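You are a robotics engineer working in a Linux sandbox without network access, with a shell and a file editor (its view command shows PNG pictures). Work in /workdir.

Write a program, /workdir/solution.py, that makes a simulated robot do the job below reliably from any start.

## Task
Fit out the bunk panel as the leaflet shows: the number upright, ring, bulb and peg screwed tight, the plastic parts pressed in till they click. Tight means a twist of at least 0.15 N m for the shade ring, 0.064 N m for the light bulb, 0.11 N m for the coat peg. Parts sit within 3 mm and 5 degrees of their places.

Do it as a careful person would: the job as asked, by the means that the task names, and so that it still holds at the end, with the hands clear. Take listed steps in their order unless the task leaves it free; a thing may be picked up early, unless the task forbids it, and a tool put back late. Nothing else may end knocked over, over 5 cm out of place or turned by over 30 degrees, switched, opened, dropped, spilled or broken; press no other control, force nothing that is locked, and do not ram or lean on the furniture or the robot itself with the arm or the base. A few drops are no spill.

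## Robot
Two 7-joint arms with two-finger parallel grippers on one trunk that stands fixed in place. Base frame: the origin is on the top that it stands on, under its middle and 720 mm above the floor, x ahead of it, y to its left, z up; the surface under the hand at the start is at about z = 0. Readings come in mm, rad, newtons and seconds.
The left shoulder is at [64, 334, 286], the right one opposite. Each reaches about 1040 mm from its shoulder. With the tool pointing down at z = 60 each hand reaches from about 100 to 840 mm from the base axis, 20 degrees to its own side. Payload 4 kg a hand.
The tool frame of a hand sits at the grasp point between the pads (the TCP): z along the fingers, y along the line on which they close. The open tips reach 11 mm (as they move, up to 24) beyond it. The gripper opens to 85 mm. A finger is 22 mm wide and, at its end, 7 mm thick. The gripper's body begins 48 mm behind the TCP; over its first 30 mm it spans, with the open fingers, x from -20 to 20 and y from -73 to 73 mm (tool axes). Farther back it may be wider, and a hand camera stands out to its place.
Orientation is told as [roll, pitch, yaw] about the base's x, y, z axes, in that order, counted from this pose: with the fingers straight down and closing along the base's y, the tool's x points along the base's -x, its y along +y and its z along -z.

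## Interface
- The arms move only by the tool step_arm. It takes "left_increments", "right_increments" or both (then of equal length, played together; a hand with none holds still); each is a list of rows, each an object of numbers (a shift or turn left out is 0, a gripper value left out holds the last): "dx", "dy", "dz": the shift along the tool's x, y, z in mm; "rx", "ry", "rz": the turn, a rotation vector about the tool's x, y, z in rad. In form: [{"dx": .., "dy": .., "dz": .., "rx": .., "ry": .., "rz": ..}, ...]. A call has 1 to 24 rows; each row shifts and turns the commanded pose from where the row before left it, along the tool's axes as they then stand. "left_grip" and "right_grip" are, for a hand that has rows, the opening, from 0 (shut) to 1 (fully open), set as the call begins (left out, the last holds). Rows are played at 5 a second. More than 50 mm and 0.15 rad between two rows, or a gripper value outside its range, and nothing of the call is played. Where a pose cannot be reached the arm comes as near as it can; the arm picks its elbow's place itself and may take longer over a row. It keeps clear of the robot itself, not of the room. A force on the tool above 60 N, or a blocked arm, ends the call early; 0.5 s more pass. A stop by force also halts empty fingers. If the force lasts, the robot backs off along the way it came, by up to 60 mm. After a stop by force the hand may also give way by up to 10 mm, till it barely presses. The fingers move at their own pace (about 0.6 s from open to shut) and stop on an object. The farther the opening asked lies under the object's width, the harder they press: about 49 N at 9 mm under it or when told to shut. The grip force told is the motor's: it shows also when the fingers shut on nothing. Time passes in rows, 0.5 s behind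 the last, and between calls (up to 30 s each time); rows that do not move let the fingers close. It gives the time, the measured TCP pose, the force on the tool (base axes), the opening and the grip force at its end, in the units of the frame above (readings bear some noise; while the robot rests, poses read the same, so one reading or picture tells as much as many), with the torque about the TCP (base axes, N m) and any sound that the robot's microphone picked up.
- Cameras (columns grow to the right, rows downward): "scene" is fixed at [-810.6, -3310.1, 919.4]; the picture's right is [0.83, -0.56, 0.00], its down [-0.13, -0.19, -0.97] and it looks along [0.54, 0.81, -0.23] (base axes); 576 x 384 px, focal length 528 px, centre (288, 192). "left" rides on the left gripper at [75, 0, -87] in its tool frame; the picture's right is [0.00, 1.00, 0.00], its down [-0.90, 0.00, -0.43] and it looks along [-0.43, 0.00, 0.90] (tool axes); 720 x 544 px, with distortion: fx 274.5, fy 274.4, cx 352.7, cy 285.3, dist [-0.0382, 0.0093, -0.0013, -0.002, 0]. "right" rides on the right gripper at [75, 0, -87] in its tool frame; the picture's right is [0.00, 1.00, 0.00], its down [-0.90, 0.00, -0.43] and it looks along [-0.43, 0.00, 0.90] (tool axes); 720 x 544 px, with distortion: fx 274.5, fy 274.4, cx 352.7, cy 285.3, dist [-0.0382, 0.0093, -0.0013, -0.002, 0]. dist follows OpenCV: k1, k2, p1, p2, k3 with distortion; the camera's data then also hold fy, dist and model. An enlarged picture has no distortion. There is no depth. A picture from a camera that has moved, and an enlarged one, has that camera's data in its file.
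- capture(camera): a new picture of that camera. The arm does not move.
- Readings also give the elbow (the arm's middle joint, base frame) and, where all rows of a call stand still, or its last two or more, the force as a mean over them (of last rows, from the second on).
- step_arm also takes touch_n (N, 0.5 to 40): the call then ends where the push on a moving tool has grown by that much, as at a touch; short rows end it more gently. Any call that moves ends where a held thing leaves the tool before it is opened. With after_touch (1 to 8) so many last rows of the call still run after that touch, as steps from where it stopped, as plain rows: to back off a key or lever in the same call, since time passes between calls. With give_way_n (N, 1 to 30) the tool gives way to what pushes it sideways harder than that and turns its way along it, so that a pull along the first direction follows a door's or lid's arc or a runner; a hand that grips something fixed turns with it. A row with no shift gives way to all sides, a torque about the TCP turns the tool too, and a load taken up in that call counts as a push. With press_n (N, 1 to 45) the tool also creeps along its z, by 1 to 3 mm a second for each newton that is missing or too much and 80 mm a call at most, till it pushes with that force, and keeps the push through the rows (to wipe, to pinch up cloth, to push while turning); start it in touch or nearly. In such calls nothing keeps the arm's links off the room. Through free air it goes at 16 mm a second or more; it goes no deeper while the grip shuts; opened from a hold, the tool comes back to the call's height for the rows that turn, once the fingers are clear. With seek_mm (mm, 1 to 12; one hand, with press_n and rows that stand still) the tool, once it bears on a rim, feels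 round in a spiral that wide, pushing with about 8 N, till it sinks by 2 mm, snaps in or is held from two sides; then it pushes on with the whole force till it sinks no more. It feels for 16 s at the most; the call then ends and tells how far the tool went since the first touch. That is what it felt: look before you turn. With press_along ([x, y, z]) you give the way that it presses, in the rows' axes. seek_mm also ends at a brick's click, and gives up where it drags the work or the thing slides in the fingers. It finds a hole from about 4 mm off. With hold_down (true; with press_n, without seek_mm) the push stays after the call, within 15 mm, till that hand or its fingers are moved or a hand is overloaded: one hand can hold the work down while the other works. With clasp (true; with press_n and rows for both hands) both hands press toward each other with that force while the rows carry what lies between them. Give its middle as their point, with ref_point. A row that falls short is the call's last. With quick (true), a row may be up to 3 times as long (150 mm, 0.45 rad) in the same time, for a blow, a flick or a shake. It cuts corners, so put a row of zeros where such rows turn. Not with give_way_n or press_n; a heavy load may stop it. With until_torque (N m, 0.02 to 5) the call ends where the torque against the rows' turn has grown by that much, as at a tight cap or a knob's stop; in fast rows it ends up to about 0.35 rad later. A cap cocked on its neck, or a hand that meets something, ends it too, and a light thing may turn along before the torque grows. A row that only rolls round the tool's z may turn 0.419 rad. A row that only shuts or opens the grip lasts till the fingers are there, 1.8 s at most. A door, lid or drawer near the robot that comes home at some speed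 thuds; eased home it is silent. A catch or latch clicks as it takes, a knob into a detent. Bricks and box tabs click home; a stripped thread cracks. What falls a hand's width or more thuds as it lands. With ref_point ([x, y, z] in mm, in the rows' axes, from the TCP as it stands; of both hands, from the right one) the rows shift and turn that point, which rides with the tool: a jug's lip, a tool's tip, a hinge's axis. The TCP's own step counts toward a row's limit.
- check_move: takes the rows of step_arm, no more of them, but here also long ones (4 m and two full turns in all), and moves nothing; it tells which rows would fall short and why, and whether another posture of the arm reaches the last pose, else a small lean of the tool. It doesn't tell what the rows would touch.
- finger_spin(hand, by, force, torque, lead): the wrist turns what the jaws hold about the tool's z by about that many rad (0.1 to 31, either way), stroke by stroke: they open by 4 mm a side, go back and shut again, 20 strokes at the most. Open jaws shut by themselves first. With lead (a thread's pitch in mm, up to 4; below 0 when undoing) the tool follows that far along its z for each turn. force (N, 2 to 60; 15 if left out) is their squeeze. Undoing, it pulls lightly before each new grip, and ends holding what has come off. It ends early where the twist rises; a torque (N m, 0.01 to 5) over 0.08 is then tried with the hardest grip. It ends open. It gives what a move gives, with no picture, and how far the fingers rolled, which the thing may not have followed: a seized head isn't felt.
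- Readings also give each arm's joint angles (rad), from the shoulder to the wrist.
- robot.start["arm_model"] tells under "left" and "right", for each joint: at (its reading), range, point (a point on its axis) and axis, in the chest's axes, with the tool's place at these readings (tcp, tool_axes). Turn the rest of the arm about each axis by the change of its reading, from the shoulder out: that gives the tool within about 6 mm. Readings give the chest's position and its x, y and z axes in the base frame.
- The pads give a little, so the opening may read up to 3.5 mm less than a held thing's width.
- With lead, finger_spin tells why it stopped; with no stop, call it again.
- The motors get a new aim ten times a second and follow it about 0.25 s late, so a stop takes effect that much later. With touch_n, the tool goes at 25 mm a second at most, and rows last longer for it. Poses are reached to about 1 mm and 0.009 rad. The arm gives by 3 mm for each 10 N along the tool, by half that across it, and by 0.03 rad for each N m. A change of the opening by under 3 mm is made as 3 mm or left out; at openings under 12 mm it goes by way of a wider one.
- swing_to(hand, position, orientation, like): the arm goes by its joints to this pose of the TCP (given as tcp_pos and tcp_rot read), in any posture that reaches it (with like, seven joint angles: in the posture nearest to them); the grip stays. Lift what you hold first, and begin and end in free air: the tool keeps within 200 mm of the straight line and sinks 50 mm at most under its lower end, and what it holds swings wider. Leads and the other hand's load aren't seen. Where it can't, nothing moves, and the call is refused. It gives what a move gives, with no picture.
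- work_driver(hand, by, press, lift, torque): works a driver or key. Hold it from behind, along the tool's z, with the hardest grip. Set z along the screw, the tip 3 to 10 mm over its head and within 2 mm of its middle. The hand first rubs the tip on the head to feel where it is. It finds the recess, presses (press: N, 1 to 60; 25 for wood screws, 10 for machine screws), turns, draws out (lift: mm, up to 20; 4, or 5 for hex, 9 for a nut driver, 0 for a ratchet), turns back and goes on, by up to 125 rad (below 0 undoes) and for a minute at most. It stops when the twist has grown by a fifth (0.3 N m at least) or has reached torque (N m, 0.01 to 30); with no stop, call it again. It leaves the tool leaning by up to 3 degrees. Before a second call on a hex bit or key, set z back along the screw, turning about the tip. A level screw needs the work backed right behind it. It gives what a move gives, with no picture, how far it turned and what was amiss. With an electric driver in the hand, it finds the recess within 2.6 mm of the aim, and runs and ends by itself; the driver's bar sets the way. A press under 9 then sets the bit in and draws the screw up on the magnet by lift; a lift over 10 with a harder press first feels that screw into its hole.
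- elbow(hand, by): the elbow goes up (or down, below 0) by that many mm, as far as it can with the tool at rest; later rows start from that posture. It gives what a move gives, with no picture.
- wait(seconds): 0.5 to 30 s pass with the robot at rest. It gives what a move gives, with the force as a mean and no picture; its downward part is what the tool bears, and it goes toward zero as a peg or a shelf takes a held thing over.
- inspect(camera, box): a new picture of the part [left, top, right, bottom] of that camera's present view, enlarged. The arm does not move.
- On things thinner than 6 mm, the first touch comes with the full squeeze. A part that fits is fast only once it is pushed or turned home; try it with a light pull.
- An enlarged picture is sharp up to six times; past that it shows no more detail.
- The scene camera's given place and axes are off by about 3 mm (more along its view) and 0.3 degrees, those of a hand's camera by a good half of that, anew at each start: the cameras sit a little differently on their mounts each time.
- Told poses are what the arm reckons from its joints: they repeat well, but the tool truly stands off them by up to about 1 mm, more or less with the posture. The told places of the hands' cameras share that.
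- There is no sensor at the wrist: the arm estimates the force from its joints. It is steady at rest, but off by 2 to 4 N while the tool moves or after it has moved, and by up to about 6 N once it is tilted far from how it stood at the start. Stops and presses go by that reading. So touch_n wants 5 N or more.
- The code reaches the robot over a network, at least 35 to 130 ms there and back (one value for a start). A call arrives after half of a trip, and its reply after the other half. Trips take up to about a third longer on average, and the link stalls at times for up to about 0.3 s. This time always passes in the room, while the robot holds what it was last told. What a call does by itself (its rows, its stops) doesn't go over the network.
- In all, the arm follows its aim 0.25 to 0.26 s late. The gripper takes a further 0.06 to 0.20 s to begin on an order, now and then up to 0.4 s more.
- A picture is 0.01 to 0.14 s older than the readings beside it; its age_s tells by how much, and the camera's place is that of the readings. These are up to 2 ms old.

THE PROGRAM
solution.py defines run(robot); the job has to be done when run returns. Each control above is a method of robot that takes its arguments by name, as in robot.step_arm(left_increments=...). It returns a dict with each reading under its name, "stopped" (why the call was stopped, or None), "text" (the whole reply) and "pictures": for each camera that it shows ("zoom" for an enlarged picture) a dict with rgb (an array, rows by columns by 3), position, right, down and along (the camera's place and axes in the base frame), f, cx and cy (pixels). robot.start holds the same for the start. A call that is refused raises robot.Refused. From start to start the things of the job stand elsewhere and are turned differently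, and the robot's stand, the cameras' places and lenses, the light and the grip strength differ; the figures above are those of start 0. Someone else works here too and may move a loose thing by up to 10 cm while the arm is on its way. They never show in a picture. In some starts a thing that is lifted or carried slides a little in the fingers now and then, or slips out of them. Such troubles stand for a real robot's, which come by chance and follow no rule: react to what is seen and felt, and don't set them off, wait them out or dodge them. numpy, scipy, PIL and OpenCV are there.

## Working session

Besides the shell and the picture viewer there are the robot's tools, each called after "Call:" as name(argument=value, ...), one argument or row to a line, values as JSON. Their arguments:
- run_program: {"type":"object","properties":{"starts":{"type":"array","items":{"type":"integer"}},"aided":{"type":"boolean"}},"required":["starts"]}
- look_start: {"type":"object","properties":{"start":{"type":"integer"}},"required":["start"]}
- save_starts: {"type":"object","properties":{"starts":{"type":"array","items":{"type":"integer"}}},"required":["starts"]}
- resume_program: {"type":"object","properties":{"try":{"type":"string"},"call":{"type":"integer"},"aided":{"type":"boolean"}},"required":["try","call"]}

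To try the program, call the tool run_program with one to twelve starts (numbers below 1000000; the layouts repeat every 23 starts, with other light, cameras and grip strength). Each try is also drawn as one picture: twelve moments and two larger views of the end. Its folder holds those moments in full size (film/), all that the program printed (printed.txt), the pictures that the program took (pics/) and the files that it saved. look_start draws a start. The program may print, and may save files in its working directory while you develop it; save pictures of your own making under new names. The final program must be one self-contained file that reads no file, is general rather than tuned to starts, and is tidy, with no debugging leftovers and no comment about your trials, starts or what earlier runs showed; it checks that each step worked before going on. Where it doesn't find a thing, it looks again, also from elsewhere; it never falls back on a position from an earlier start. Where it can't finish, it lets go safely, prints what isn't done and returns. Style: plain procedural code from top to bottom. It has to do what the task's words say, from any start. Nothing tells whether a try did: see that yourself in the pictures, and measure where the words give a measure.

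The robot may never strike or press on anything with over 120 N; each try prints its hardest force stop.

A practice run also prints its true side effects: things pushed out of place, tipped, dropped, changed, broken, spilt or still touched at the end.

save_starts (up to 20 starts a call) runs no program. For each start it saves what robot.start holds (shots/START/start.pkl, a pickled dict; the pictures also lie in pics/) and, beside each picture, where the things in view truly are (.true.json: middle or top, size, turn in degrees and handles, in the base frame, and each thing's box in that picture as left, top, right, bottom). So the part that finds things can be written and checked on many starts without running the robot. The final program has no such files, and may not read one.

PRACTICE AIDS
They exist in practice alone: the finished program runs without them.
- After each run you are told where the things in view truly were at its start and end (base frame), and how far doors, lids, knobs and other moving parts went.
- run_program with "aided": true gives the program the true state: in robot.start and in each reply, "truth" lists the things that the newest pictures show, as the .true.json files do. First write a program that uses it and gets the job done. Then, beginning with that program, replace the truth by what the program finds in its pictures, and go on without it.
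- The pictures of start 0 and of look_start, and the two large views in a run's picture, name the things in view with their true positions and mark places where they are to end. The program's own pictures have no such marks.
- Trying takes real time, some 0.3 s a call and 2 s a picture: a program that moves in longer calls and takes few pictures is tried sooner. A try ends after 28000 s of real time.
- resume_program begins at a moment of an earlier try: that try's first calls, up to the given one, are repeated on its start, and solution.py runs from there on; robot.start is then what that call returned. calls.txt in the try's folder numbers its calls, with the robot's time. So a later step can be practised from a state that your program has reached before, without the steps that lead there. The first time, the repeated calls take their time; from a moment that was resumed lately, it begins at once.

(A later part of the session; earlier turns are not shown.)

Call:
run_program(
  starts=[76,0,13,38,41,44],
)

```text
start 76: the program ran to its end; ended at 3957 s after 1833 calls; force stops 0; side effects: none; picture: runs/029_start76/film.png
truly, at the start (base frame, mm): bunk panel middle [301.0, 207.0, 18.0], turned -92.0 degrees; lamp shade middle [515.0, -152.0, 7.0], turned -146.0 degrees; shelf bracket middle [231.0, 577.0, 40.0], turned -89.0 degrees; shelf bracket middle [233.0, 497.0, 40.0], turned -89.0 degrees; phone ledge middle [323.0, 509.0, 38.0], turned -89.0 degrees; lamp holder middle [426.0, -284.0, 24.0], turned -116.0 degrees; shade ring middle [81.0, 569.0, 11.0], turned 166.0 degrees; light bulb middle [124.0, 118.0, 18.0], turned -13.0 degrees; module frame middle [13.0, -146.0, 9.0], turned -80.0 degrees; touch switch module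 middle [157.0, 15.0, 12.0], turned -93.0 degrees; slim port module middle [136.0, -236.0, 12.0], turned -120.0 degrees; cover plate middle [268.0, -91.0, 6.0], turned 58.0 degrees; bed number tile middle [265.0, -193.0, 12.0], turned -75.0 degrees; coat peg middle [404.0, 517.0, 14.0], turned -155.0 degrees; slotted block middle [273.0, 508.0, 9.0], turned -89.0 degrees; bulb stand middle [375.0, -7.0, 11.0], turned -90.0 degrees
truly, at the end (base frame, mm): bunk panel middle [300.0, 209.0, 18.0], turned -92.0 degrees; lamp shade middle [349.0, 305.0, 39.0], turned -101.0 degrees; shelf bracket middle [218.0, -57.0, 32.0], turned 176.0 degrees; shelf bracket middle [233.0, 497.0, 40.0], turned -89.0 degrees; phone ledge middle [323.0, 509.0, 38.0], turned -89.0 degrees; shade ring middle [349.0, 305.0, 45.0], turned 52.0 degrees; light bulb middle [349.0, 305.0, 76.0], turned -88.0 degrees; touch switch module middle [347.0, 164.0, 29.0], turned -92.0 degrees; wide port module middle [346.0, 135.0, 29.0], turned -91.0 degrees; slim port module middle [345.0, 106.0, 29.0], turned -92.0 degrees; cover plate middle [346.0, 135.0, 33.0], turned 88.0 degrees; bed number tile middle [351.0, 235.0, 24.0], turned -92.0 degrees; coat peg middle [222.0, 211.0, 44.0], turned -97.0 degrees; slotted block middle [273.0, 508.0, 9.0], turned -89.0 degrees
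 hold+ shad+ ringv+ bulbxv++ fram+ oran++ blue+++ blac++x+++ covevxx+ peg++ tilev+ leftvxxxxxxxxxxxx+FAILED
Not fitted: left bracket, right bracket, ledge.

start 0: the program ran to its end; ended at 1950 s after 875 calls; force stops 1, the hardest at 60 N; side effects: none; picture: runs/029_start0/film.png
truly, at the start (base frame, mm): bunk panel middle [343.0, -208.0, 18.0], turned -92.0 degrees; lamp shade middle [547.0, -604.0, 7.0], turned 98.0 degrees; shelf bracket middle [131.0, 159.0, 40.0], turned -71.0 degrees; shelf bracket middle [157.0, 83.0, 40.0], turned -71.0 degrees; phone ledge middle [239.0, 122.0, 38.0], turned -71.0 degrees; lamp holder middle [499.0, -502.0, 24.0], turned -171.0 degrees; shade ring middle [298.0, 297.0, 11.0], turned -37.0 degrees; light bulb middle [55.0, -154.0, 18.0], turned -164.0 degrees; module frame middle [295.0, -553.0, 9.0], turned -3.0 degrees; touch switch module middle [329.0, -698.0, 12.0], turned -82.0 degrees; wide port module middle [406.0, -665.0, 12.0], turned -70.0 degrees; slim port module middle [159.0, -398.0, 12.0], turned -115.0 degrees; cover plate middle [130.0, -550.0, 6.0], turned 103.0 degrees; bed number tile middle [301.0, -415.0, 12.0], turned -104.0 degrees; coat peg middle [447.0, 141.0, 14.0], turned -174.0 degrees; bulb stand middle [375.0, -407.0, 11.0], turned -90.0 degrees
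truly, at the end (base frame, mm): bunk panel middle [342.0, -208.0, 18.0], turned -93.0 degrees; lamp shade middle [392.0, -112.0, 39.0], turned 147.0 degrees; shelf bracket middle [294.0, -121.0, 45.0], turned -93.0 degrees; shelf bracket middle [286.0, -291.0, 45.0], turned -93.0 degrees; phone ledge middle [306.0, -207.0, 58.0], turned -93.0 degrees; lamp holder middle [392.0, -112.0, 34.0], turned -93.0 degrees; shade ring middle [392.0, -112.0, 45.0], turned -85.0 degrees; light bulb middle [392.0, -112.0, 76.0], turned 65.0 degrees; module frame middle [386.0, -282.0, 19.0], turned -93.0 degrees; touch switch module middle [388.0, -253.0, 29.0], turned 88.0 degrees; wide port module middle [386.0, -282.0, 29.0], turned 87.0 degrees; slim port module middle [385.0, -311.0, 29.0], turned -93.0 degrees; cover plate middle [386.0, -282.0, 33.0], turned -93.0 degrees; bed number tile middle [393.0, -182.0, 24.0], turned -93.0 degrees; coat peg middle [264.0, -204.0, 44.0], turned -149.0 degrees; bulb stand middle [375.0, -407.0, 11.0], turned -90.0 degrees
 holdv++ shad+ ring+ bulb+++ fram+ oran++++++ blue++ blac++ covev+ peg++ tile++ leftvxxx+++ righ+ ledgv+++
All parts are fitted.

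start 13: the program ran to its end; ended at 2624 s after 1126 calls; force stops 0; side effects: none; picture: runs/029_start13/film.png
truly, at the start (base frame, mm): bunk panel middle [317.0, -202.0, 18.0], turned -91.0 degrees; lamp shade middle [225.0, -422.0, 7.0], turned -150.0 degrees; shelf bracket middle [210.0, 189.0, 40.0], turned -121.0 degrees; shelf bracket middle [170.0, 120.0, 40.0], turned -121.0 degrees; lamp holder middle [406.0, -501.0, 24.0], turned 44.0 degrees; shade ring middle [341.0, 300.0, 11.0], turned 80.0 degrees; light bulb middle [394.0, -412.0, 42.0], turned -104.0 degrees; module frame middle [104.0, -447.0, 9.0], turned -164.0 degrees; touch switch module middle [489.0, -562.0, 12.0], turned 5.0 degrees; slim port module middle [22.0, -533.0, 12.0], turned 156.0 degrees; cover plate middle [399.0, -689.0, 6.0], turned -171.0 degrees; bed number tile middle [212.0, -677.0, 12.0], turned 176.0 degrees; coat peg middle [412.0, 190.0, 14.0], turned -38.0 degrees; leaflet middle [559.0, -171.0, 133.0], turned -97.0 degrees; bulb stand middle [394.0, -412.0, 11.0], turned -104.0 degrees
truly, at the end (base frame, mm): bunk panel middle [316.0, -202.0, 18.0], turned -91.0 degrees; lamp shade middle [363.0, -105.0, 39.0], turned -87.0 degrees; shelf bracket middle [265.0, -117.0, 45.0], turned -91.0 degrees; shelf bracket middle [263.0, -287.0, 45.0], turned -91.0 degrees; phone ledge middle [280.0, -203.0, 58.0], turned -91.0 degrees; lamp holder middle [363.0, -105.0, 34.0], turned 90.0 degrees; shade ring middle [363.0, -105.0, 45.0], turned 31.0 degrees; light bulb middle [363.0, -105.0, 76.0], turned -53.0 degrees; touch switch module middle [364.0, -246.0, 29.0], turned -90.0 degrees; wide port module middle [363.0, -275.0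, 29.0], turned 90.0 degrees; slim port module middle [363.0, -304.0, 29.0], turned -91.0 degrees; cover plate middle [363.0, -275.0, 33.0], turned -90.0 degrees; bed number tile middle [366.0, -175.0, 24.0], turned -91.0 degrees; coat peg middle [238.0, -202.0, 44.0], turned 53.0 degrees; bulb stand middle [392.0, -412.0, 11.0], turned -104.0 degrees
 hold+ shadv++ ringv+ bulb+ fram+x+ oran+++ bluev+++ blac++ covev++ pegv++ tile+ left+ righv++xxxx++ ledgv+++
All parts are fitted.

start 38: the program ran to its end; ended at 1574 s after 686 calls; force stops 0; side effects: none; picture: runs/029_start38/film.png
truly, at the start (base frame, mm): bunk panel middle [311.0, -87.0, 18.0], turned -92.0 degrees; lamp shade middle [465.0, -436.0, 7.0], turned 156.0 degrees; shelf bracket middle [217.0, 276.0, 40.0], turned -92.0 degrees; shelf bracket middle [214.0, 196.0, 40.0], turned -92.0 degrees; phone ledge middle [305.0, 203.0, 38.0], turned -92.0 degrees; shade ring middle [108.0, 146.0, 11.0], turned -100.0 degrees; module frame middle [213.0, -333.0, 9.0], turned -87.0 degrees; touch switch module middle [152.0, -205.0, 12.0], turned -179.0 degrees; wide port module middle [143.0, -49.0, 12.0], turned -139.0 degrees; slim port module middle [95.0, -143.0, 12.0], turned -171.0 degrees; cover plate middle [326.0, -551.0, 6.0], turned 146.0 degrees; bed number tile middle [479.0, -332.0, 12.0], turned 52.0 degrees; coat peg middle [467.0, 231.0, 14.0], turned 38.0 degrees; leaflet middle [602.0, -74.0, 133.0], turned -95.0 degrees; bulb stand middle [375.0, -307.0, 11.0], turned -90.0 degrees; slotted block middle [255.0, 205.0, 9.0], turned -92.0 degrees
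truly, at the end (base frame, mm): bunk panel middle [310.0, -87.0, 18.0], turned -92.0 degrees; lamp shade middle [358.0, 10.0, 39.0], turned -104.0 degrees; shelf bracket middle [261.0, 0.0, 45.0], turned -91.0 degrees; shelf bracket middle [256.0, -170.0, 45.0], turned -92.0 degrees; phone ledge middle [274.0, -86.0, 58.0], turned -92.0 degrees; lamp holder middle [359.0, 10.0, 34.0], turned 179.0 degrees; shade ring middle [359.0, 10.0, 45.0], turned -137.0 degrees; light bulb middle [359.0, 10.0, 76.0], turned -6.0 degrees; touch switch module middle [357.0, -131.0, 29.0], turned 88.0 degrees; wide port module middle [356.0, -160.0, 29.0], turned 89.0 degrees; slim port module middle [355.0, -189.0, 29.0], turned 88.0 degrees; cover plate middle [356.0, -160.0, 33.0], turned -92.0 degrees; bed number tile middle [361.0, -60.0, 24.0], turned -92.0 degrees; coat peg middle [232.0, -85.0, 44.0], turned -95.0 degrees; bulb stand middle [370.0, -305.0, 11.0], turned -90.0 degrees
 hold+ shadv++ ring+ bulb++ fram++ oranv+++ blue+++ blac++ covev+ pegv+ tilev+ leftv+ righ+ ledgv+
All parts are fitted.

start 41: the program ran to its end; ended at 2093 s after 932 calls; force stops 0; side effects: none; picture: runs/029_start41/film.png
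truly, at the start (base frame, mm): bunk panel middle [312.0, 216.0, 18.0], turned -90.0 degrees; lamp shade middle [586.0, -71.0, 7.0], turned -166.0 degrees; shelf bracket middle [309.0, 597.0, 40.0], turned -99.0 degrees; shelf bracket middle [296.0, 518.0, 40.0], turned -99.0 degrees; phone ledge middle [386.0, 513.0, 38.0], turned -99.0 degrees; lamp holder middle [378.0, -131.0, 24.0], turned -134.0 degrees; shade ring middle [207.0, 594.0, 11.0], turned -162.0 degrees; light bulb middle [303.0, -25.0, 25.0], turned 3.0 degrees; module frame middle [254.0, -146.0, 9.0], turned 9.0 degrees; touch switch module middle [464.0, -269.0, 12.0], turned 152.0 degrees; wide port module middle [167.0, 131.0, 12.0], turned -41.0 degrees; slim port module middle [395.0, -205.0, 12.0], turned 178.0 degrees; cover plate middle [132.0, -122.0, 6.0], turned 105.0 degrees; bed number tile middle [339.0, -299.0, 12.0], turned -123.0 degrees; slotted block middle [337.0, 521.0, 9.0], turned -99.0 degrees; bulb stand middle [255.0, -13.0, 11.0], turned -110.0 degrees
truly, at the end (base frame, mm): bunk panel middle [312.0, 218.0, 18.0], turned -89.0 degrees; lamp shade middle [357.0, 317.0, 39.0], turned -67.0 degrees; shelf bracket middle [304.0, 241.0, 29.0], turned 73.0 degrees; shelf bracket middle [259.0, 303.0, 45.0], turned -89.0 degrees; phone ledge middle [386.0, 513.0, 38.0], turned -99.0 degrees; shade ring middle [357.0, 317.0, 45.0], turned 100.0 degrees; light bulb middle [357.0, 317.0, 76.0], turned -12.0 degrees; touch switch module middle [360.0, 176.0, 29.0], turned 91.0 degrees; wide port module middle [360.0, 146.0, 30.0], turned -90.0 degrees; slim port module middle [360.0, 118.0, 29.0], turned -89.0 degrees; cover plate middle [360.0, 147.0, 33.0], turned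 91.0 degrees; bed number tile middle [361.0, 247.0, 24.0], turned -89.0 degrees; coat peg middle [234.0, 217.0, 44.0], turned -93.0 degrees; slotted block middle [337.0, 521.0, 9.0], turned -99.0 degrees
 holdvxx+++ shadvxx++ ring+ bulb+++ framv+ oran++++ bluev+++ blac++ cove+ peg++ tile+ left+ righvxxxxxxxxxxxxxFAILED
Not fitted: right bracket, ledge.

start 44: the program ran to its end; ended at 1686 s after 749 calls; force stops 0; side effects: none; picture: runs/029_start44/film.png
truly, at the start (base frame, mm): bunk panel middle [303.0, 105.0, 18.0], turned -92.0 degrees; lamp shade middle [336.0, -181.0, 7.0], turned -9.0 degrees; shelf bracket middle [180.0, 404.0, 40.0], turned -98.0 degrees; phone ledge middle [271.0, 401.0, 38.0], turned -98.0 degrees; lamp holder middle [485.0, -197.0, 24.0], turned -164.0 degrees; light bulb middle [420.0, -101.0, 17.0], turned -57.0 degrees; module frame middle [223.0, -182.0, 9.0], turned -89.0 degrees; touch switch module middle [123.0, 71.0, 12.0], turned 57.0 degrees; wide port module middle [144.0, -23.0, 12.0], turned -51.0 degrees; slim port module middle [39.0, -103.0, 12.0], turned 82.0 degrees; cover plate middle [200.0, -357.0, 6.0], turned -30.0 degrees; bed number tile middle [383.0, -269.0, 12.0], turned -163.0 degrees; coat peg middle [303.0, 605.0, 14.0], turned 132.0 degrees; leaflet middle [570.0, 162.0, 133.0], turned -86.0 degrees; bulb stand middle [375.0, -107.0, 11.0], turned -90.0 degrees; slotted block middle [221.0, 408.0, 9.0], turned -98.0 degrees
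truly, at the end (base frame, mm): bunk panel middle [302.0, 105.0, 18.0], turned -92.0 degrees; lamp shade middle [352.0, 201.0, 39.0], turned 20.0 degrees; shelf bracket middle [253.0, 192.0, 45.0], turned -92.0 degrees; shelf bracket middle [247.0, 22.0, 45.0], turned -92.0 degrees; phone ledge middle [266.0, 106.0, 58.0], turned -92.0 degrees; lamp holder middle [352.0, 202.0, 34.0], turned 88.0 degrees; shade ring middle [352.0, 202.0, 45.0], turned -48.0 degrees; light bulb middle [352.0, 202.0, 76.0], turned 108.0 degrees; touch switch module middle [349.0, 61.0, 29.0], turned -92.0 degrees; wide port module middle [347.0, 32.0, 29.0], turned -92.0 degrees; slim port module middle [346.0, 3.0, 29.0], turned 88.0 degrees; cover plate middle [347.0, 32.0, 33.0], turned -92.0 degrees; bed number tile middle [353.0, 131.0, 24.0], turned -92.0 degrees; coat peg middle [224.0, 108.0, 44.0], turned -6.0 degrees; slotted block middle [223.0, 408.0, 9.0], turned -98.0 degrees
 holdv+++ shadv+ ringv+ bulb++ fram+ oran++ bluev++ blac+++ covev+ pegv++ tile+ left+ righ+ ledgv+
All parts are fitted.
```

```bash
cd /workdir; ls; wc -l src/*.py; ls runs | tail -30
```

```text
dev
log.txt
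mk.sh
pics
runs
shots
solution.py
src
start0
summ.py
summ.txt
v
    90 src/a_head.py
   161 src/b_shapes.py
   182 src/c_vision.py
   191 src/c_wfind.py
   142 src/d_kin.py
   283 src/e_travel.py
   229 src/f_look.py
   244 src/g_plan.py
   390 src/h_handle.py
   233 src/i_fit.py
  2145 total
023_start61
023_start62
023_start63
023_start64
023_start65
023_start66
023_start67
023_start68
023_start69
025_start0
026_start0
027_start0
028_start70
028_start71
028_start72
028_start73
028_start74
028_start75
028_start76
028_start77
028_start78
028_start79
028_start80
028_start81
029_start0
029_start13
029_start38
029_start41
029_start44
029_start76
```

```bash
cd /workdir; cat src/a_head.py src/b_shapes.py
```

```text
"""Fit out the bunk panel as the leaflet shows.

Lengths are in mm and angles in rad. A pose is a 4 x 4 matrix in the base frame.
Each part is modelled by convex solids and is found by matching that model to pictures from the
hand cameras. A part is stood upright where needed, taken from above and measured in the fingers
before it is pressed or screwed home.
"""
from functools import lru_cache
from itertools import islice, product
from types import SimpleNamespace

import cv2
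import numpy as np
from scipy.optimize import least_squares
from scipy.spatial import ConvexHull
from scipy.spatial.distance import cdist
from scipy.spatial.transform import Rotation

X, Y, Z = np.eye(3)
HANDS = ("left", "right")


class Trouble(Exception):
    """A step did not go as planned."""


# ---------------------------------------------------------------- poses

def shift(x=0.0, y=0.0, z=0.0):
    pose = np.eye(4)
    pose[:3, 3] = x, y, z
    return pose


def turn(axis, angle=1.0):
    pose = np.eye(4)
    pose[:3, :3] = cv2.Rodrigues(np.asarray(axis, float) * angle)[0]
    return pose


def about(point, rotation):
    """The same rotation, but about this point."""
    return shift(*point) @ rotation @ shift(*-point)


def inverse(pose):
    return np.linalg.inv(pose)


def apply(pose, points):
    return np.asarray(points, float) @ pose[:3, :3].T + pose[:3, 3]


def unit(vector):
    return vector / np.maximum(np.linalg.norm(vector, axis=-1, keepdims=True), 1e-9)


def rotation_between(a, b):
    """The rotation vector, in the axes of a, that turns pose a into pose b."""
    return Rotation.from_matrix(a[:3, :3].T @ b[:3, :3]).as_rotvec()


def distance(a, b):
    return float(np.linalg.norm(a[:3, 3] - b[:3, 3]))


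def angle_between(a, b):
    return float(np.arccos(np.clip((np.sum(a[:3, :3] * b[:3, :3]) - 1) / 2, -1, 1)))


def heading_of(pose):
    return np.arctan2(pose[1, 0], pose[0, 0])


def between(a, b, share):
    """The pose part of the way along the straight move from a to b."""
    return shift(*((b[:3, 3] - a[:3, 3]) * share)) @ a @ turn(rotation_between(a, b), share)


def wrap(angle):
    return (angle + np.pi) % (2 * np.pi) - np.pi


def nudge(step):
    """A pose from a shift and a rotation vector."""
    return shift(*step[:3]) @ turn(step[3:])


DOWN = turn(Y, np.pi)


# ---------------------------------------------------------------- shapes

def box(length, width, low, high, x=0.0, y=0.0):
    return np.array([[x + i * length / 2, y + j * width / 2, z]
                     for i in (-1, 1) for j in (-1, 1) for z in (low, high)])


def plug(length, width, high):
    """A box with a lead-in chamfer at its foot."""
    return np.vstack([box(length, width, 1.5, high), box(length - 3, width - 3, 0, 1.5)])


def circle(radius, z, x=0.0, y=0.0, corners=32):
    angles = np.arange(corners) * 2 * np.pi / corners
    return np.column_stack([x + radius * np.cos(angles), y + radius * np.sin(angles), np.full(corners, z)])


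def lathe(*profile):
    return np.vstack([circle(radius, z) for radius, z in profile])


def rectangle(length, width, z, x=0.0, y=0.0):
    return box(length, width, z, z, x, y)[[0, 4, 6, 2]]


def plate(outline, thickness, across):
    """An upright plate from its outline; it is thin along the axis numbered `across`."""
    return np.vstack([np.insert(np.array(outline, float), across, side * thickness / 2, axis=1) for side in (-1, 1)])


def solid(points):
    hull = ConvexHull(points)
    return SimpleNamespace(points=hull.points[hull.vertices], planes=np.unique(hull.equations.round(5), axis=0))


def creases(points):
    """The edges of a convex solid: both ends and the normals of both faces."""
    hull = ConvexHull(points)
    normals = hull.equations[:, :3]
    for i, neighbours in enumerate(hull.neighbors):
        for corner, j in enumerate(neighbours):
            if i < j and normals[i] @ normals[j] < 0.9999:
                yield *hull.points[np.delete(hull.simplices[i], corner)], normals[i], normals[j]


def lying(corners, middle, axis, angle):
    """A body turned over by this angle, resting on the level with its middle over the origin."""
    pose = turn(axis, angle)
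    x, y, _ = apply(pose, middle)
    return shift(-x, -y, -apply(pose, corners)[:, 2].min()) @ pose


def stable_rests(corners, middle, symmetry):
    """The ways in which a body can lie on a level top."""
    angles, rests = np.radians(np.arange(360)), []
    for axis in (Y,) if symmetry >= 4 else (Y, X):
        ups = Rotation.from_rotvec(-angles[:, None] * axis).apply(Z)
        height = ((middle - corners) @ ups.T).max(axis=0)
        lowest = np.all([height <= np.roll(height, i) for i in range(-10, 11)], axis=0)
        for i in np.flatnonzero(lowest):
            if (symmetry == 1 or i <= 180) and (axis is Y or i % 180):
                rests.append(lying(corners, middle, axis, angles[i]))
    return rests


def shape(colour, symmetry, solids, marks=(), holes=(), spacing=1.5):
    """A model from convex solids, with outlines of marks and holes on its level faces.

    `symmetry` tells how many times in a full turn about its z it looks the same.
    """
    edges = [edge for points in solids for edge in creases(points)]
    for line in (*marks, *holes):
        normal = Z if line[0, 2] > 0 else -Z
        edges += [(a, b, normal, normal) for a, b in zip(line, np.roll(line, 1, axis=0))]
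    samples = []
    for a, b, first, second in edges:
        count = max(1, int(np.linalg.norm(b - a) / spacing) - 1)
        samples += [(a + (b - a) * t, unit(b - a), first, second) for t in np.arange(1, count + 1) / (count + 1)]
    corners = np.vstack(solids)
    middle = np.average([points.mean(axis=0) for points in solids], axis=0,
                        weights=[ConvexHull(points).volume for points in solids])
    return SimpleNamespace(colour=colour, symmetry=symmetry, solids=[solid(points) for points in solids],
                           holes=list(holes), edges=np.array(samples), corners=corners, middle=middle,
                           radius=np.linalg.norm(corners - middle, axis=1).max(),
                           rests=stable_rests(corners, middle, symmetry))


ROUND = 24
PANEL_TOP = 24.0
LAMP_AT, TILE_AT, FRAME_AT, STUD_AT = (-98.0, 46.0), (-28.0, 50.0), (72.0, 48.0), (0.0, -78.0)
SLOT_X, SLOT_Y, BAY_PITCH = 85.0, -54.0, 29.0
MODULES = ("orange module", "blue module", "black module")
BRACKETS = ("left bracket", "right bracket")

MODULE_BODY = np.vstack([box(24, 32, 1.5, 28.5), box(21, 29, 0, 30)])
END_FOR_END = shift(z=30) @ turn(Y, np.pi)
GLOBE_AT = 53.5 * Z
GLOBE = [(22.5 * np.cos(a), GLOBE_AT[2] + 22.5 * np.sin(a)) for a in np.radians(np.arange(-78, 79, 13))]
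SEVEN = np.array([[-9.4, 12.4, 23], [9.5, 12.4, 23], [9.5, 8.1, 23], [0.5, -12.6, 23], [-5.6, -12.6, 23],
                  [3.2, 7.4, 23], [-9.4, 7.4, 23]])
BRACKET = shape("brown", 1, [
    plug(9, 40, 15),
    plate([(-30, 15), (13, 15), (13, 71), (3, 71), (-30, 27)], 9, 0),
    plate([(13, 15), (23, 15), (23, 43), (13, 43)], 9, 0),
    plate([(23, 15), (34, 15), (34, 71), (23, 71)], 9, 0)])

SHAPES = {
    "leaflet": shape("paper", 2, [plate([(-96, 0), (96, 0), (0, 265)], 420, 0)], spacing=8.0),
    "panel": shape("pine", 1, [box(300, 200, 0, PANEL_TOP), lathe((3, 24), (3, 36)) + [*STUD_AT, 0]], spacing=3.0, holes=[
        rectangle(28.6, 28.6, PANEL_TOP, *LAMP_AT), rectangle(28.6, 28.6, PANEL_TOP, *TILE_AT),
        rectangle(92.6, 42.6, PANEL_TOP, *FRAME_AT), rectangle(9.6, 40.6, PANEL_TOP, -SLOT_X, SLOT_Y),
        rectangle(9.6, 40.6, PANEL_TOP, SLOT_X, SLOT_Y)]),
    "block": shape("tan", 2, [box(244, 144, 0, 18)], spacing=4.0),
    "ledge": shape("teal", 2, [
        plate([(-115, 28), (115, 28), (115, 58), (105, 68), (-105, 68), (-115, 58)], 9, 1),
        box(160, 9, 0, 28), box(25, 9, 0, 28, -102.5), box(25, 9, 0, 28, 102.5)], spacing=3.0),
    **{name: BRACKET for name in BRACKETS},
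    "cover": shape("white", 2, [np.vstack([box(114, 58, 0, 11), box(112, 56, 0, 12)])], spacing=2.0,
                   holes=[rectangle(83.6, 33.6, 12)]),
    "frame": shape("grey", 2, [plug(92, 42, 14), box(108, 54, 14, 17)], spacing=2.0,
                   holes=[rectangle(24.6, 32.6, 17, i * BAY_PITCH) for i in (-1, 0, 1)]),
    "shade": shape("green", ROUND, [lathe((28.3, 0), (29.4, 13))], marks=[circle(13.4, 0), circle(27.3, 13)],
                   holes=[circle(13.4, 2)]),
    "tile": shape("red", 4, [plug(28, 28, 12), box(35.5, 35.5, 12.3, 22.7)]),
    "holder": shape("black", 4, [plug(28, 28, 14), lathe((24, 14), (24, 21), (23, 22)),
                                 lathe((13, 22), (13, 46.8), (11.8, 48))], marks=[circle(9, 48)]),
    **{name: shape(name.split()[0], 2, [MODULE_BODY]) for name in MODULES},
    "stand": shape("pine", 4, [box(48, 48, 0, 22)], holes=[rectangle(15.3, 15.3, 22)]),
    "bulb": shape("white", ROUND, [lathe((3, 0), (6.7, 3.3), (6.7, 20.8)), lathe((8.3, 20.8), (18.3, 42)),
                                   lathe(*GLOBE, (0.5, 76))], spacing=3.0),
    "ring": shape("white", ROUND, [lathe((18.6, 0), (18.6, 22))], holes=[circle(13.3, 22)]),
    "peg": shape("brown", ROUND, [lathe((11, 0), (11, 14), (8.3, 23)),
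                                  lathe((8.3, 23), (15, 27), (15, 37), (12, 40))]),
}
SHAPES["bulb"].rests = [shift(z=4)] + [lying(SHAPES["bulb"].corners, SHAPES["bulb"].middle, Y, np.radians(angle))
                                       for angle in (71, 98)]
SHAPES["tile"].rests.append(lying(SHAPES["tile"].corners, SHAPES["tile"].middle, Y, np.pi / 2))
for slim in (BRACKET, SHAPES["ledge"]):
    slim.rests = [np.eye(4)] + [rest for rest in slim.rests if abs(rest[2, 2]) < 0.9]
for fixed in ("leaflet", "panel", "block", "stand"):
    SHAPES[fixed].rests = [np.eye(4)]

MAST = [lathe((51, 0), (51, 55)), box(90, 76, 50, 90), box(210, 58, 85, 110, -31),
        np.vstack([circle(18, 105), circle(30, 780, -170)])]
COLUMNS = [lathe(*profile) + [60, y, 0] for y in (-330, 330) for profile in (((48, 0), (48, 200)), ((50, 170), (85, 250), (85, 340)))]
FIXTURES = shape(None, 1, MAST + COLUMNS, spacing=100.0)


def tip_reach(gap):
    """How far the finger tips stand out beyond the TCP at this opening."""
    return 11 + 57.15 * (np.sqrt(1 - ((gap / 2 - 5.3) / 57.15) ** 2) - 0.759)


def gripper_solids(gap):
    """The pads, fingers, links and palm in the tool's frame."""
    tip, half = tip_reach(gap), gap / 2
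    right = [box(22, 7.5, tip - 38, tip, 0, half + 3.5), box(15, 8, tip - 45, tip - 6, 0, half + 11),
             np.vstack([box(40, 38, tip - 48, tip - 40, 0, half + 15), box(40, 66, -76, -75, 0, 38)])]
    return [solid(points * [1, side, 1]) for points in right for side in (-1, 1)] + [solid(box(32, 64, -76, -49))]
```

```bash
cd /workdir; cat src/c_vision.py src/c_wfind.py
```

```text
# ---------------------------------------------------------------- pictures

def project(picture, points):
    local = (points - picture.pose[:3, 3]) @ picture.pose[:3, :3]
    return picture.f * local[..., :2] / np.maximum(local[..., 2:], 5.0) + picture.centre


def on_level(picture, pixel, height):
    """Where the ray through a pixel meets the level at this height."""
    ray = picture.pose[:3, :3] @ np.r_[(np.asarray(pixel) - picture.centre) / picture.f, 1.0]
    return picture.pose[:3, 3] + ray * (height - picture.pose[2, 3]) / min(ray[2], -0.05)


def camera_pose(data):
    pose = np.eye(4)
    pose[:3] = np.column_stack([data["right"], data["down"], data["along"], data["position"]])
    return pose


def lens_of(data):
    return SimpleNamespace(size=np.array(data["rgb"].shape[1::-1], float), f=data["f"],
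                           centre=np.array([data["cx"], data["cy"]]))


def take_picture(job, hand, points=None, margin=0.0):
    """An undistorted picture from a hand: its whole view, or enlarged round these points."""
    lens = job.lenses[hand]
    size = lens.size
    low, high = np.zeros(2), size
    if points is not None:
        view = SimpleNamespace(pose=tool_pose(job, hand) @ job.mount[hand], f=lens.f, centre=lens.centre)
        pixels = np.clip(project(view, np.vstack([points + s * margin * a for a in (X, Y) for s in (-1, 1)])), 0, size)
        half = size / 2 * np.clip(np.max(np.ptp(pixels, axis=0) / size) * 1.1, 0.18, 1)
        middle = np.clip((pixels.min(axis=0) + pixels.max(axis=0)) / 2, half, size - half)
        low, high = middle - half, middle + half
    data = job.robot.inspect(camera=hand, box=[int(v) for v in (*low, *high)])["pictures"]["zoom"]
    told = camera_pose(data)
    job.eyes.append(told[:3, 3])
    return SimpleNamespace(rgb=np.asarray(data["rgb"], np.float32), f=data["f"], told=told, hand=hand,
                           centre=np.array([data["cx"], data["cy"]]) - 0.5, pose=told @ job.camera_error[hand],
                           tool=told @ inverse(job.mount[hand]), gripper=gripper_solids(finger_gap(job, hand)),
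                           colours=None)


def paint(mask, pixels, value):
    corners = cv2.convexHull(np.clip(pixels * 8, -1e6, 1e6).round().astype(np.int32))
    cv2.fillConvexPoly(mask, corners, value, shift=3)


def paint_solids(mask, picture, solids, pose, value):
    for body in solids:
        points = apply(pose, body.points)
        ahead = (points - picture.pose[:3, 3]) @ picture.pose[:3, 2] > 5
        if ahead.sum() > 2:
            paint(mask, project(picture, points[ahead]), value)


# ---------------------------------------------------------------- measuring by edges

def hidden(eye, points, solids, pose, swell):
    """Which points these solids, grown by `swell` mm, hide from the eye."""
    eye, points = apply(inverse(pose), eye), apply(inverse(pose), points)
    result = np.zeros(len(points), bool)
    for body in solids:
        height = body.planes[:, :3] @ eye + body.planes[:, 3] - swell
        rate = (points - eye) @ body.planes[:, :3].T
        crossing = -height / np.where(np.abs(rate) < 1e-9, 1e-9, rate)
        enters = np.where(rate < 0, crossing, 0).max(axis=1)
        leaves = np.where(rate >= 0, crossing, 1).min(axis=1)
        result |= enters < np.minimum(leaves, 1)
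    return result


def visible_edges(model, pose, picture, others):
    """Points on the model's edges that the picture shows, the edges' normals there, and weights."""
    points, along, first, second = model.edges.transpose(1, 0, 2)
    eye = picture.pose[:3, 3]
    sight = unit(apply(inverse(pose), eye) - points)
    facing_first, facing_second = np.sum(sight * first, axis=1), np.sum(sight * second, axis=1)
    bend = np.sum(first * second, axis=1)
    outline, drawn = facing_first * facing_second < 0, bend > 0.99995
    inner = ((bend < 0.85) | drawn) & (facing_first > 0.1) & (facing_second > 0.1)
    chosen = np.flatnonzero(outline | inner)
    places = apply(pose, points[chosen])
    pixels = project(picture, places)
    keep = np.all((pixels > 6) & (pixels < np.array(picture.rgb.shape[1::-1]) - 6), axis=1)
    chosen, places = chosen[keep], places[keep]
    beside = apply(pose, points[chosen] + 0.3 * unit(first[chosen] + second[chosen]))
    keep = ~hidden(eye, beside, model.solids, pose, 0.0)
    keep &= ~hidden(eye, places, picture.gripper, picture.tool, 0.8)
    for other, other_pose in others:
        keep &= ~hidden(eye, beside, other.solids, other_pose, 0.1)
    chosen, places = chosen[keep], places[keep]
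    tangent = unit(project(picture, apply(pose, points[chosen] + along[chosen])) - project(picture, places))
    return points[chosen], tangent[:, ::-1] * [1, -1], np.where(outline | drawn, 1.0, 0.5)[chosen]


def edge_strength(picture, pixels, normals, offsets):
    """The change of colour across each edge point, at these offsets along its normal."""
    def colours(across):
        total = 0
        for along in (-3, -1.5, 0, 1.5, 3):
            at = (pixels + along * normals[:, ::-1] * [1, -1])[:, None] + across[:, None] * normals[:, None]
            total += cv2.remap(picture.rgb, at.astype(np.float32), None, cv2.INTER_LINEAR,
                               borderMode=cv2.BORDER_REPLICATE)
        return total / 5
    return np.linalg.norm(colours(offsets + 1.0) - colours(offsets - 1.0), axis=2)


def match_edges(model, pose, picture, others, reach):
    """Pair the model's visible edge points with the picture's edges within `reach` mm."""
    points, normals, weights = visible_edges(model, pose, picture, others)
    if len(points) < 5:
        return None
    places = apply(pose, points)
    pixels = project(picture, places)
    scale = picture.f / np.median((places - picture.pose[:3, 3]) @ picture.pose[:3, 2])
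    span = max(reach * scale, 2.0)
    offsets = np.linspace(-span, span, 41)
    strength = edge_strength(picture, pixels, normals, offsets)
    before, here, after = strength[:, :-2], strength[:, 1:-1], strength[:, 2:]
    worth = ((here >= before) & (here > after)) * here / (here + 25) * np.exp(-2 * (offsets[1:-1] / span) ** 2)
    best = np.arange(len(points)), worth.argmax(axis=1)
    fine = (after[best] - before[best]) / np.maximum(4 * here[best] - 2 * before[best] - 2 * after[best], 1e-6)
    found = offsets[1:-1][best[1]] + np.clip(fine, -0.5, 0.5) * (offsets[1] - offsets[0])
    clear = (worth[best] > 0) * here[best] ** 2 / (here[best] ** 2 + 10 ** 2)
    return SimpleNamespace(picture=picture, points=points, normals=normals, weights=weights, clear=clear, scale=scale,
                           span=span, strength=strength, level=np.sum(pixels * normals, axis=1), found=found)


def edge_shift(match, pose):
    """How many pixels each matched point moves along its normal when the model takes this pose."""
    return np.sum(project(match.picture, apply(pose, match.points)) * match.normals, axis=1) - match.level


def measure(model, pose, pictures, spread, others=(), axes=np.eye(4), reach=4.0):
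    """Fit a model's edges to pictures.

    `spread` tells how far the given pose may be off, in shift and turn about these axes.
    Gives the pose and the share of the model's edges that the pictures bear out.
    """
    frame = axes.copy()
    frame[:3, 3] = apply(pose, model.middle)

    def posed(step):
        return frame @ nudge(step * spread) @ inverse(frame) @ pose

    def linearised(step, within):
        matches = [m for m in (match_edges(model, posed(step), p, others, within) for p in pictures) if m]
        probes = [posed(step + 0.01 * e) for e in np.eye(6)]
        return matches, [np.column_stack([edge_shift(m, probe) for probe in probes]) / 0.01 for m in matches]

    step = np.zeros(6)
    matches, slopes = linearised(step, reach)
    random = np.random.default_rng(0)
    for width in (0.8, 0.4, 0.2, 0.1):
        trials = step + width * random.normal(size=(500, 6)) * np.linspace(0, 1, 500)[:, None] ** 0.3
        score = -0.003 * np.sum(trials ** 2, axis=1)
        for m, slope in zip(matches, slopes):
            soft = cv2.GaussianBlur(m.strength / (m.strength + 25), (0, 1), 0.3 + 2.5 * width)
            index = np.clip(np.rint(20 + 20 * trials @ slope.T / m.span), 0, 40).astype(int)
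            score += soft[np.arange(len(soft)), index] @ m.weights / sum(k.weights.sum() for k in matches)
        step = trials[score.argmax()]
    agreement = 0.0
    for within in (reach / 2.5, 1.0, 0.8):
        matches, slopes = linearised(step, within)
        if not matches:
            return pose, 0.0
        slope = np.vstack([s / m.scale for m, s in zip(matches, slopes)])
        wanted = np.concatenate([m.found / m.scale for m in matches])
        trust = np.concatenate([m.weights * m.clear for m in matches])
        noise = np.concatenate([np.full(len(m.found), max(0.3, 0.8 / m.scale, within / 3)) for m in matches])
        change = np.zeros(6)
        for _ in range(6):
            closeness = 1 / (1 + ((wanted - slope @ change) / noise) ** 2)
            weight = trust * closeness ** 2 / noise ** 2
            change = np.linalg.solve(slope.T * weight @ slope + np.eye(6), slope.T @ (weight * wanted) - step)
        step = step + change
        agreement = float(trust @ closeness / sum(m.weights.sum() for m in matches))
    return posed(step), agreement



# ---------------------------------------------------------------- finding by colour

TABLE_LOW, TABLE_HIGH = np.array([-70, -800]), np.array([760, 850])
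TABLE_COLOUR = np.array([160, 195, 220], np.float32) / 255
HUE_SATURATION_VALUE = {
    "red": ((-20, 12), (0.15, 1), (0.2, 2)), "orange": ((16, 62), (0.4, 1), (0.4, 2)),
    "brown": ((5, 30), (0.25, 1), (0.08, 0.62)), "tan": ((15, 36), (0.3, 0.8), (0.3, 1.1)),
    "pine": ((31, 100), (0.1, 0.58), (0.3, 2)), "green": ((120, 165), (0.25, 1), (0.08, 0.8)),
    "teal": ((162, 194), (0.3, 1), (0.12, 1.1)), "blue": ((212, 232), (0.45, 1), (0.2, 2)),
    "black": ((-30, 330), (0, 0.5), (0, 0.42)), "grey": ((-30, 330), (0, 0.19), (0.15, 0.92))}


def on_table(points):
    return bool(np.all((points[..., :2] > TABLE_LOW) & (points[..., :2] < TABLE_HIGH)))


def colour_masks(picture):
    """A mask for each colour, judged against the table nearby so that light and colour cast drop out."""
    rgb = cv2.GaussianBlur(picture.rgb, (0, 0), 0.8) + 1
    red, green, blue = rgb.transpose(2, 0, 1)
    tint = 1 - red / blue
    bluish = (tint > 0.07) & (tint < 0.45) & (green > red) & (green < 1.06 * blue) & (blue > 70)
    if bluish.mean() < 0.01:
        table = TABLE_COLOUR * 255
    else:
        usual = np.median(rgb[bluish], axis=0)
        alike = (bluish & (np.abs(tint / (1 - usual[0] / usual[2]) - 1) < 0.45)).astype(np.float32)[..., None]
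        sums = cv2.blur(cv2.blur(np.dstack([rgb * alike, alike]), (61, 61)), (61, 61))
        table = (sums[..., :3] + 0.05 * usual) / (sums[..., 3:] + 0.05)
    hue, saturation, value = cv2.cvtColor(rgb / table * TABLE_COLOUR, cv2.COLOR_RGB2HSV).transpose(2, 0, 1)
    tones = (hue + 30) % 360 - 30, saturation, value
    masks = {colour: np.all([(tone >= low) & (tone <= high) for tone, (low, high) in zip(tones, limits)], axis=0)
             for colour, limits in HUE_SATURATION_VALUE.items()}
    paleness = 1 - tint / (1 - table[..., 0] / table[..., 2])
    masks["white"] = (paleness > 0.45) & (saturation < 0.2) & (value > 0.8)
    paper = (paleness > 0.6) & (saturation < 0.2) & (value > 0.65)
    masks["paper"] = paper | (masks["pine"] & (cv2.blur(paper.astype(np.float32), (61, 61)) > 0.2))
    masks["table"] = (np.abs(hue - 207) < 18) & (np.abs(saturation - 0.27) < 0.15) & (value > 0.45)
    return masks


def free_view(picture, others):
    """The part of a picture that neither the robot nor these things hide."""
    mask = np.ones(picture.rgb.shape[:2], np.uint8)
    paint_solids(mask, picture, picture.gripper, picture.tool, 0)
    mask = cv2.erode(mask, np.ones((7, 7)))
    for model, pose in [(FIXTURES, np.eye(4)), *others]:
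        paint_solids(mask, picture, model.solids, pose, 0)
    return cv2.erode(mask, np.ones((3, 3))) > 0


def coloured_view(picture, model, free):
    """The model's colour in a picture, at a size that just shows the model's shape."""
    if picture.colours is None:
        picture.colours = colour_masks(picture)
    size = min(1.0, 30 * picture.pose[2, 3] / (picture.f * model.radius))
    coloured, free = (cv2.resize(mask.astype(np.float32), None, fx=size, fy=size, interpolation=cv2.INTER_AREA)
                      for mask in (picture.colours[model.colour] & free, free))
    return SimpleNamespace(pose=picture.pose, f=picture.f * size, centre=(picture.centre + 0.5) * size - 0.5,
                           coloured=coloured, free=free)


def colour_contrast(model, pose, views):
    """How much more of the model's colour there is within its outline than just round it."""
    total, seen = 0.0, 0.0
    for view in views:
        corners = apply(pose, model.corners)
        if ((corners - view.pose[:3, 3]) @ view.pose[:3, 2]).min() < -0.5 * model.radius:
            continue
        pixels = project(view, corners)
        low = np.maximum(pixels.min(axis=0) - 5, 0).astype(int)
        high = np.minimum(pixels.max(axis=0) + 6, view.free.shape[::-1]).astype(int)
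        if np.any(high - low < 8):
            continue
        window = SimpleNamespace(pose=view.pose, f=view.f, centre=view.centre - low)
        inside = np.zeros((high - low)[::-1], np.uint8)
        paint_solids(inside, window, model.solids, pose, 1)
        around = cv2.dilate(inside, np.ones((7, 7))) - inside
        whole = inside.sum()
        for hole in model.holes if pose[2, 2] > 0.9 else ():
            paint(inside, project(window, apply(pose, hole)), 0)
        coloured, free = (image[low[1]:high[1], low[0]:high[0]] for image in (view.coloured, view.free))
        shown = np.vdot(free, inside)
        weight = shown / (inside.sum() + 1) * np.sqrt(whole)
        total += weight * (np.vdot(coloured, inside) / (shown + 1) - np.vdot(coloured, around) / (np.vdot(free, around) + 1))
        seen += weight
    return total / (seen + 5)


def coloured_spots(model, views, height):
    """Places on the table where a view shows a patch of the model's colour, the likeliest first."""
    spots = []
    for view in views:
        patches = cv2.morphologyEx((view.coloured > 0.5).astype(np.uint8), cv2.MORPH_CLOSE, np.ones((3, 3)))
        _, _, stats, middles = cv2.connectedComponentsWithStats(patches)
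        for area, middle in zip(stats[1:, cv2.CC_STAT_AREA], middles[1:]):
            spot = on_level(view, middle, height)
            share = area * (np.linalg.norm(spot - view.pose[:3, 3]) / view.f / model.radius) ** 2
            if area > 15 and 0.08 < share < 9 and on_table(spot):
                spots.append((abs(np.log(share / 1.5)), spot[:2]))
    chosen = []
    for _, spot in sorted(spots, key=lambda entry: entry[0]):
        if all(np.linalg.norm(spot - other) > 0.4 * model.radius for other in chosen):
            chosen.append(spot)
    return chosen[:30]


def climb(model, pose, views, shifts=(X, Y), turns=(Z,)):
    """Shift and turn a model along and about these axes till its outline suits the colours best."""
    best = colour_contrast(model, pose, views)
    for step in model.radius * np.array([0.25, 0.1, 0.04]):
        for _ in range(8):
            moves = [shift(*(sign * step * axis)) for axis in shifts for sign in (-1, 1)]
            moves += [about(apply(pose, model.middle), turn(axis, sign * step / model.radius))
                      for axis in turns for sign in (-1, 1)]
            scores = [colour_contrast(model, change @ pose, views) for change in moves]
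            if max(scores) <= best:
                break
            best, pose = max(scores), moves[np.argmax(scores)] @ pose
    return pose, best


def best_turned(model, rest, spot, views):
    """The model in this rest at this spot, turned the way that suits the colours best."""
    span = 2 * np.pi / (model.symmetry if abs(rest[2, 2]) > 0.99 else 1)
    poses = [shift(*spot) @ turn(Z, yaw) @ rest for yaw in np.arange(0, span - 0.01, np.pi / 8)]
    return max(((pose, colour_contrast(model, pose, views)) for pose in poses), key=lambda entry: entry[1])


def colour_views(model, pictures, others, level=0.0):
    masked = [(other, pose) for other, pose in others
              if other.colour == model.colour or (other.radius > 130 and (level == 0 or other.colour == "paper"))]
    return [coloured_view(picture, model, free_view(picture, masked)) for picture in pictures]


def leading(entries, count):
    """The pairs of pose and score that score highest."""
    return sorted(entries, key=lambda entry: -entry[1])[:count]


def search(model, pictures, others, spots=None, level=0.0):
    """Search pictures for a model that rests at this level. Gives its pose, or None, and a score."""
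    views = colour_views(model, pictures, others, level)
    if spots is None:
        spots = coloured_spots(model, views, level + min(model.middle[2], 25))
    guesses = [leading([best_turned(model, rest, (*spot, level), views) for rest in model.rests], 1)[0]
               for spot in spots]
    best, best_score = None, 0.0
    for lead, lead_contrast in leading([climb(model, pose, views) for pose, _ in leading(guesses, 8)], 4):
        if lead_contrast < 1.2 * best_score:
            break
        spot = (*apply(lead, model.middle)[:2], level)
        for rest in model.rests:
            pose, contrast = climb(model, best_turned(model, rest, spot, views)[0], views)
            if contrast < 0.6 * lead_contrast:
                continue
            slack = 0.04 * model.radius + 2
            spread = np.array([slack, slack, 1.0, 0.003, 0.003, 2 * slack / model.radius])
            for yaw in np.arange(4) * np.pi / 2:
                guess = about(apply(pose, model.middle), turn(Z, yaw)) @ pose
                if colour_contrast(model, guess, views) < 0.75 * contrast:
                    continue
                found, agreement = measure(model, guess, pictures, spread, others, reach=slack)
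                score = colour_contrast(model, found, views) * agreement * (1.0 if found[2, 2] > 0.9 else 0.85)
                if score > best_score and on_table(apply(found, model.corners)):
                    best, best_score = found, score
                if model.symmetry >= 4 and abs(rest[2, 2]) > 0.99:
                    break
    return best, best_score


def search_in_space(model, pictures, others, guesses):
    """Search views from several sides for a model that may lie at any height and slant, or near these guesses.

    Gives the likely poses, each with a score.
    """
    views, trials, found = colour_views(model, pictures, others, level=1.0), [], []
    for level in (0, 12, 24, 40, 60):
        for spot, rest in product(coloured_spots(model, views, level + min(model.middle[2], 25))[:4], model.rests):
            trials.append(best_turned(model, rest, (*spot, level), views))
    leads = [entry for rest in model.rests
             for entry in leading([trial for trial in trials if np.allclose(trial[0][2, :3], rest[2, :3])], 3)]
    leads = leading([climb(model, pose, views, (X, Y, Z), (X, Y, Z)) for pose, _ in leads], 5)
    for pose in [pose for pose, _ in leads] + guesses:
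        for slack in (3.0, 1.5):
            spread = slack * np.r_[np.ones(3), np.full(3, 1.5 / model.radius)]
            pose, agreement = measure(model, pose, pictures, spread, others, reach=2 * slack)
        found.append((pose, agreement * colour_contrast(model, pose, views)))
    return found
```

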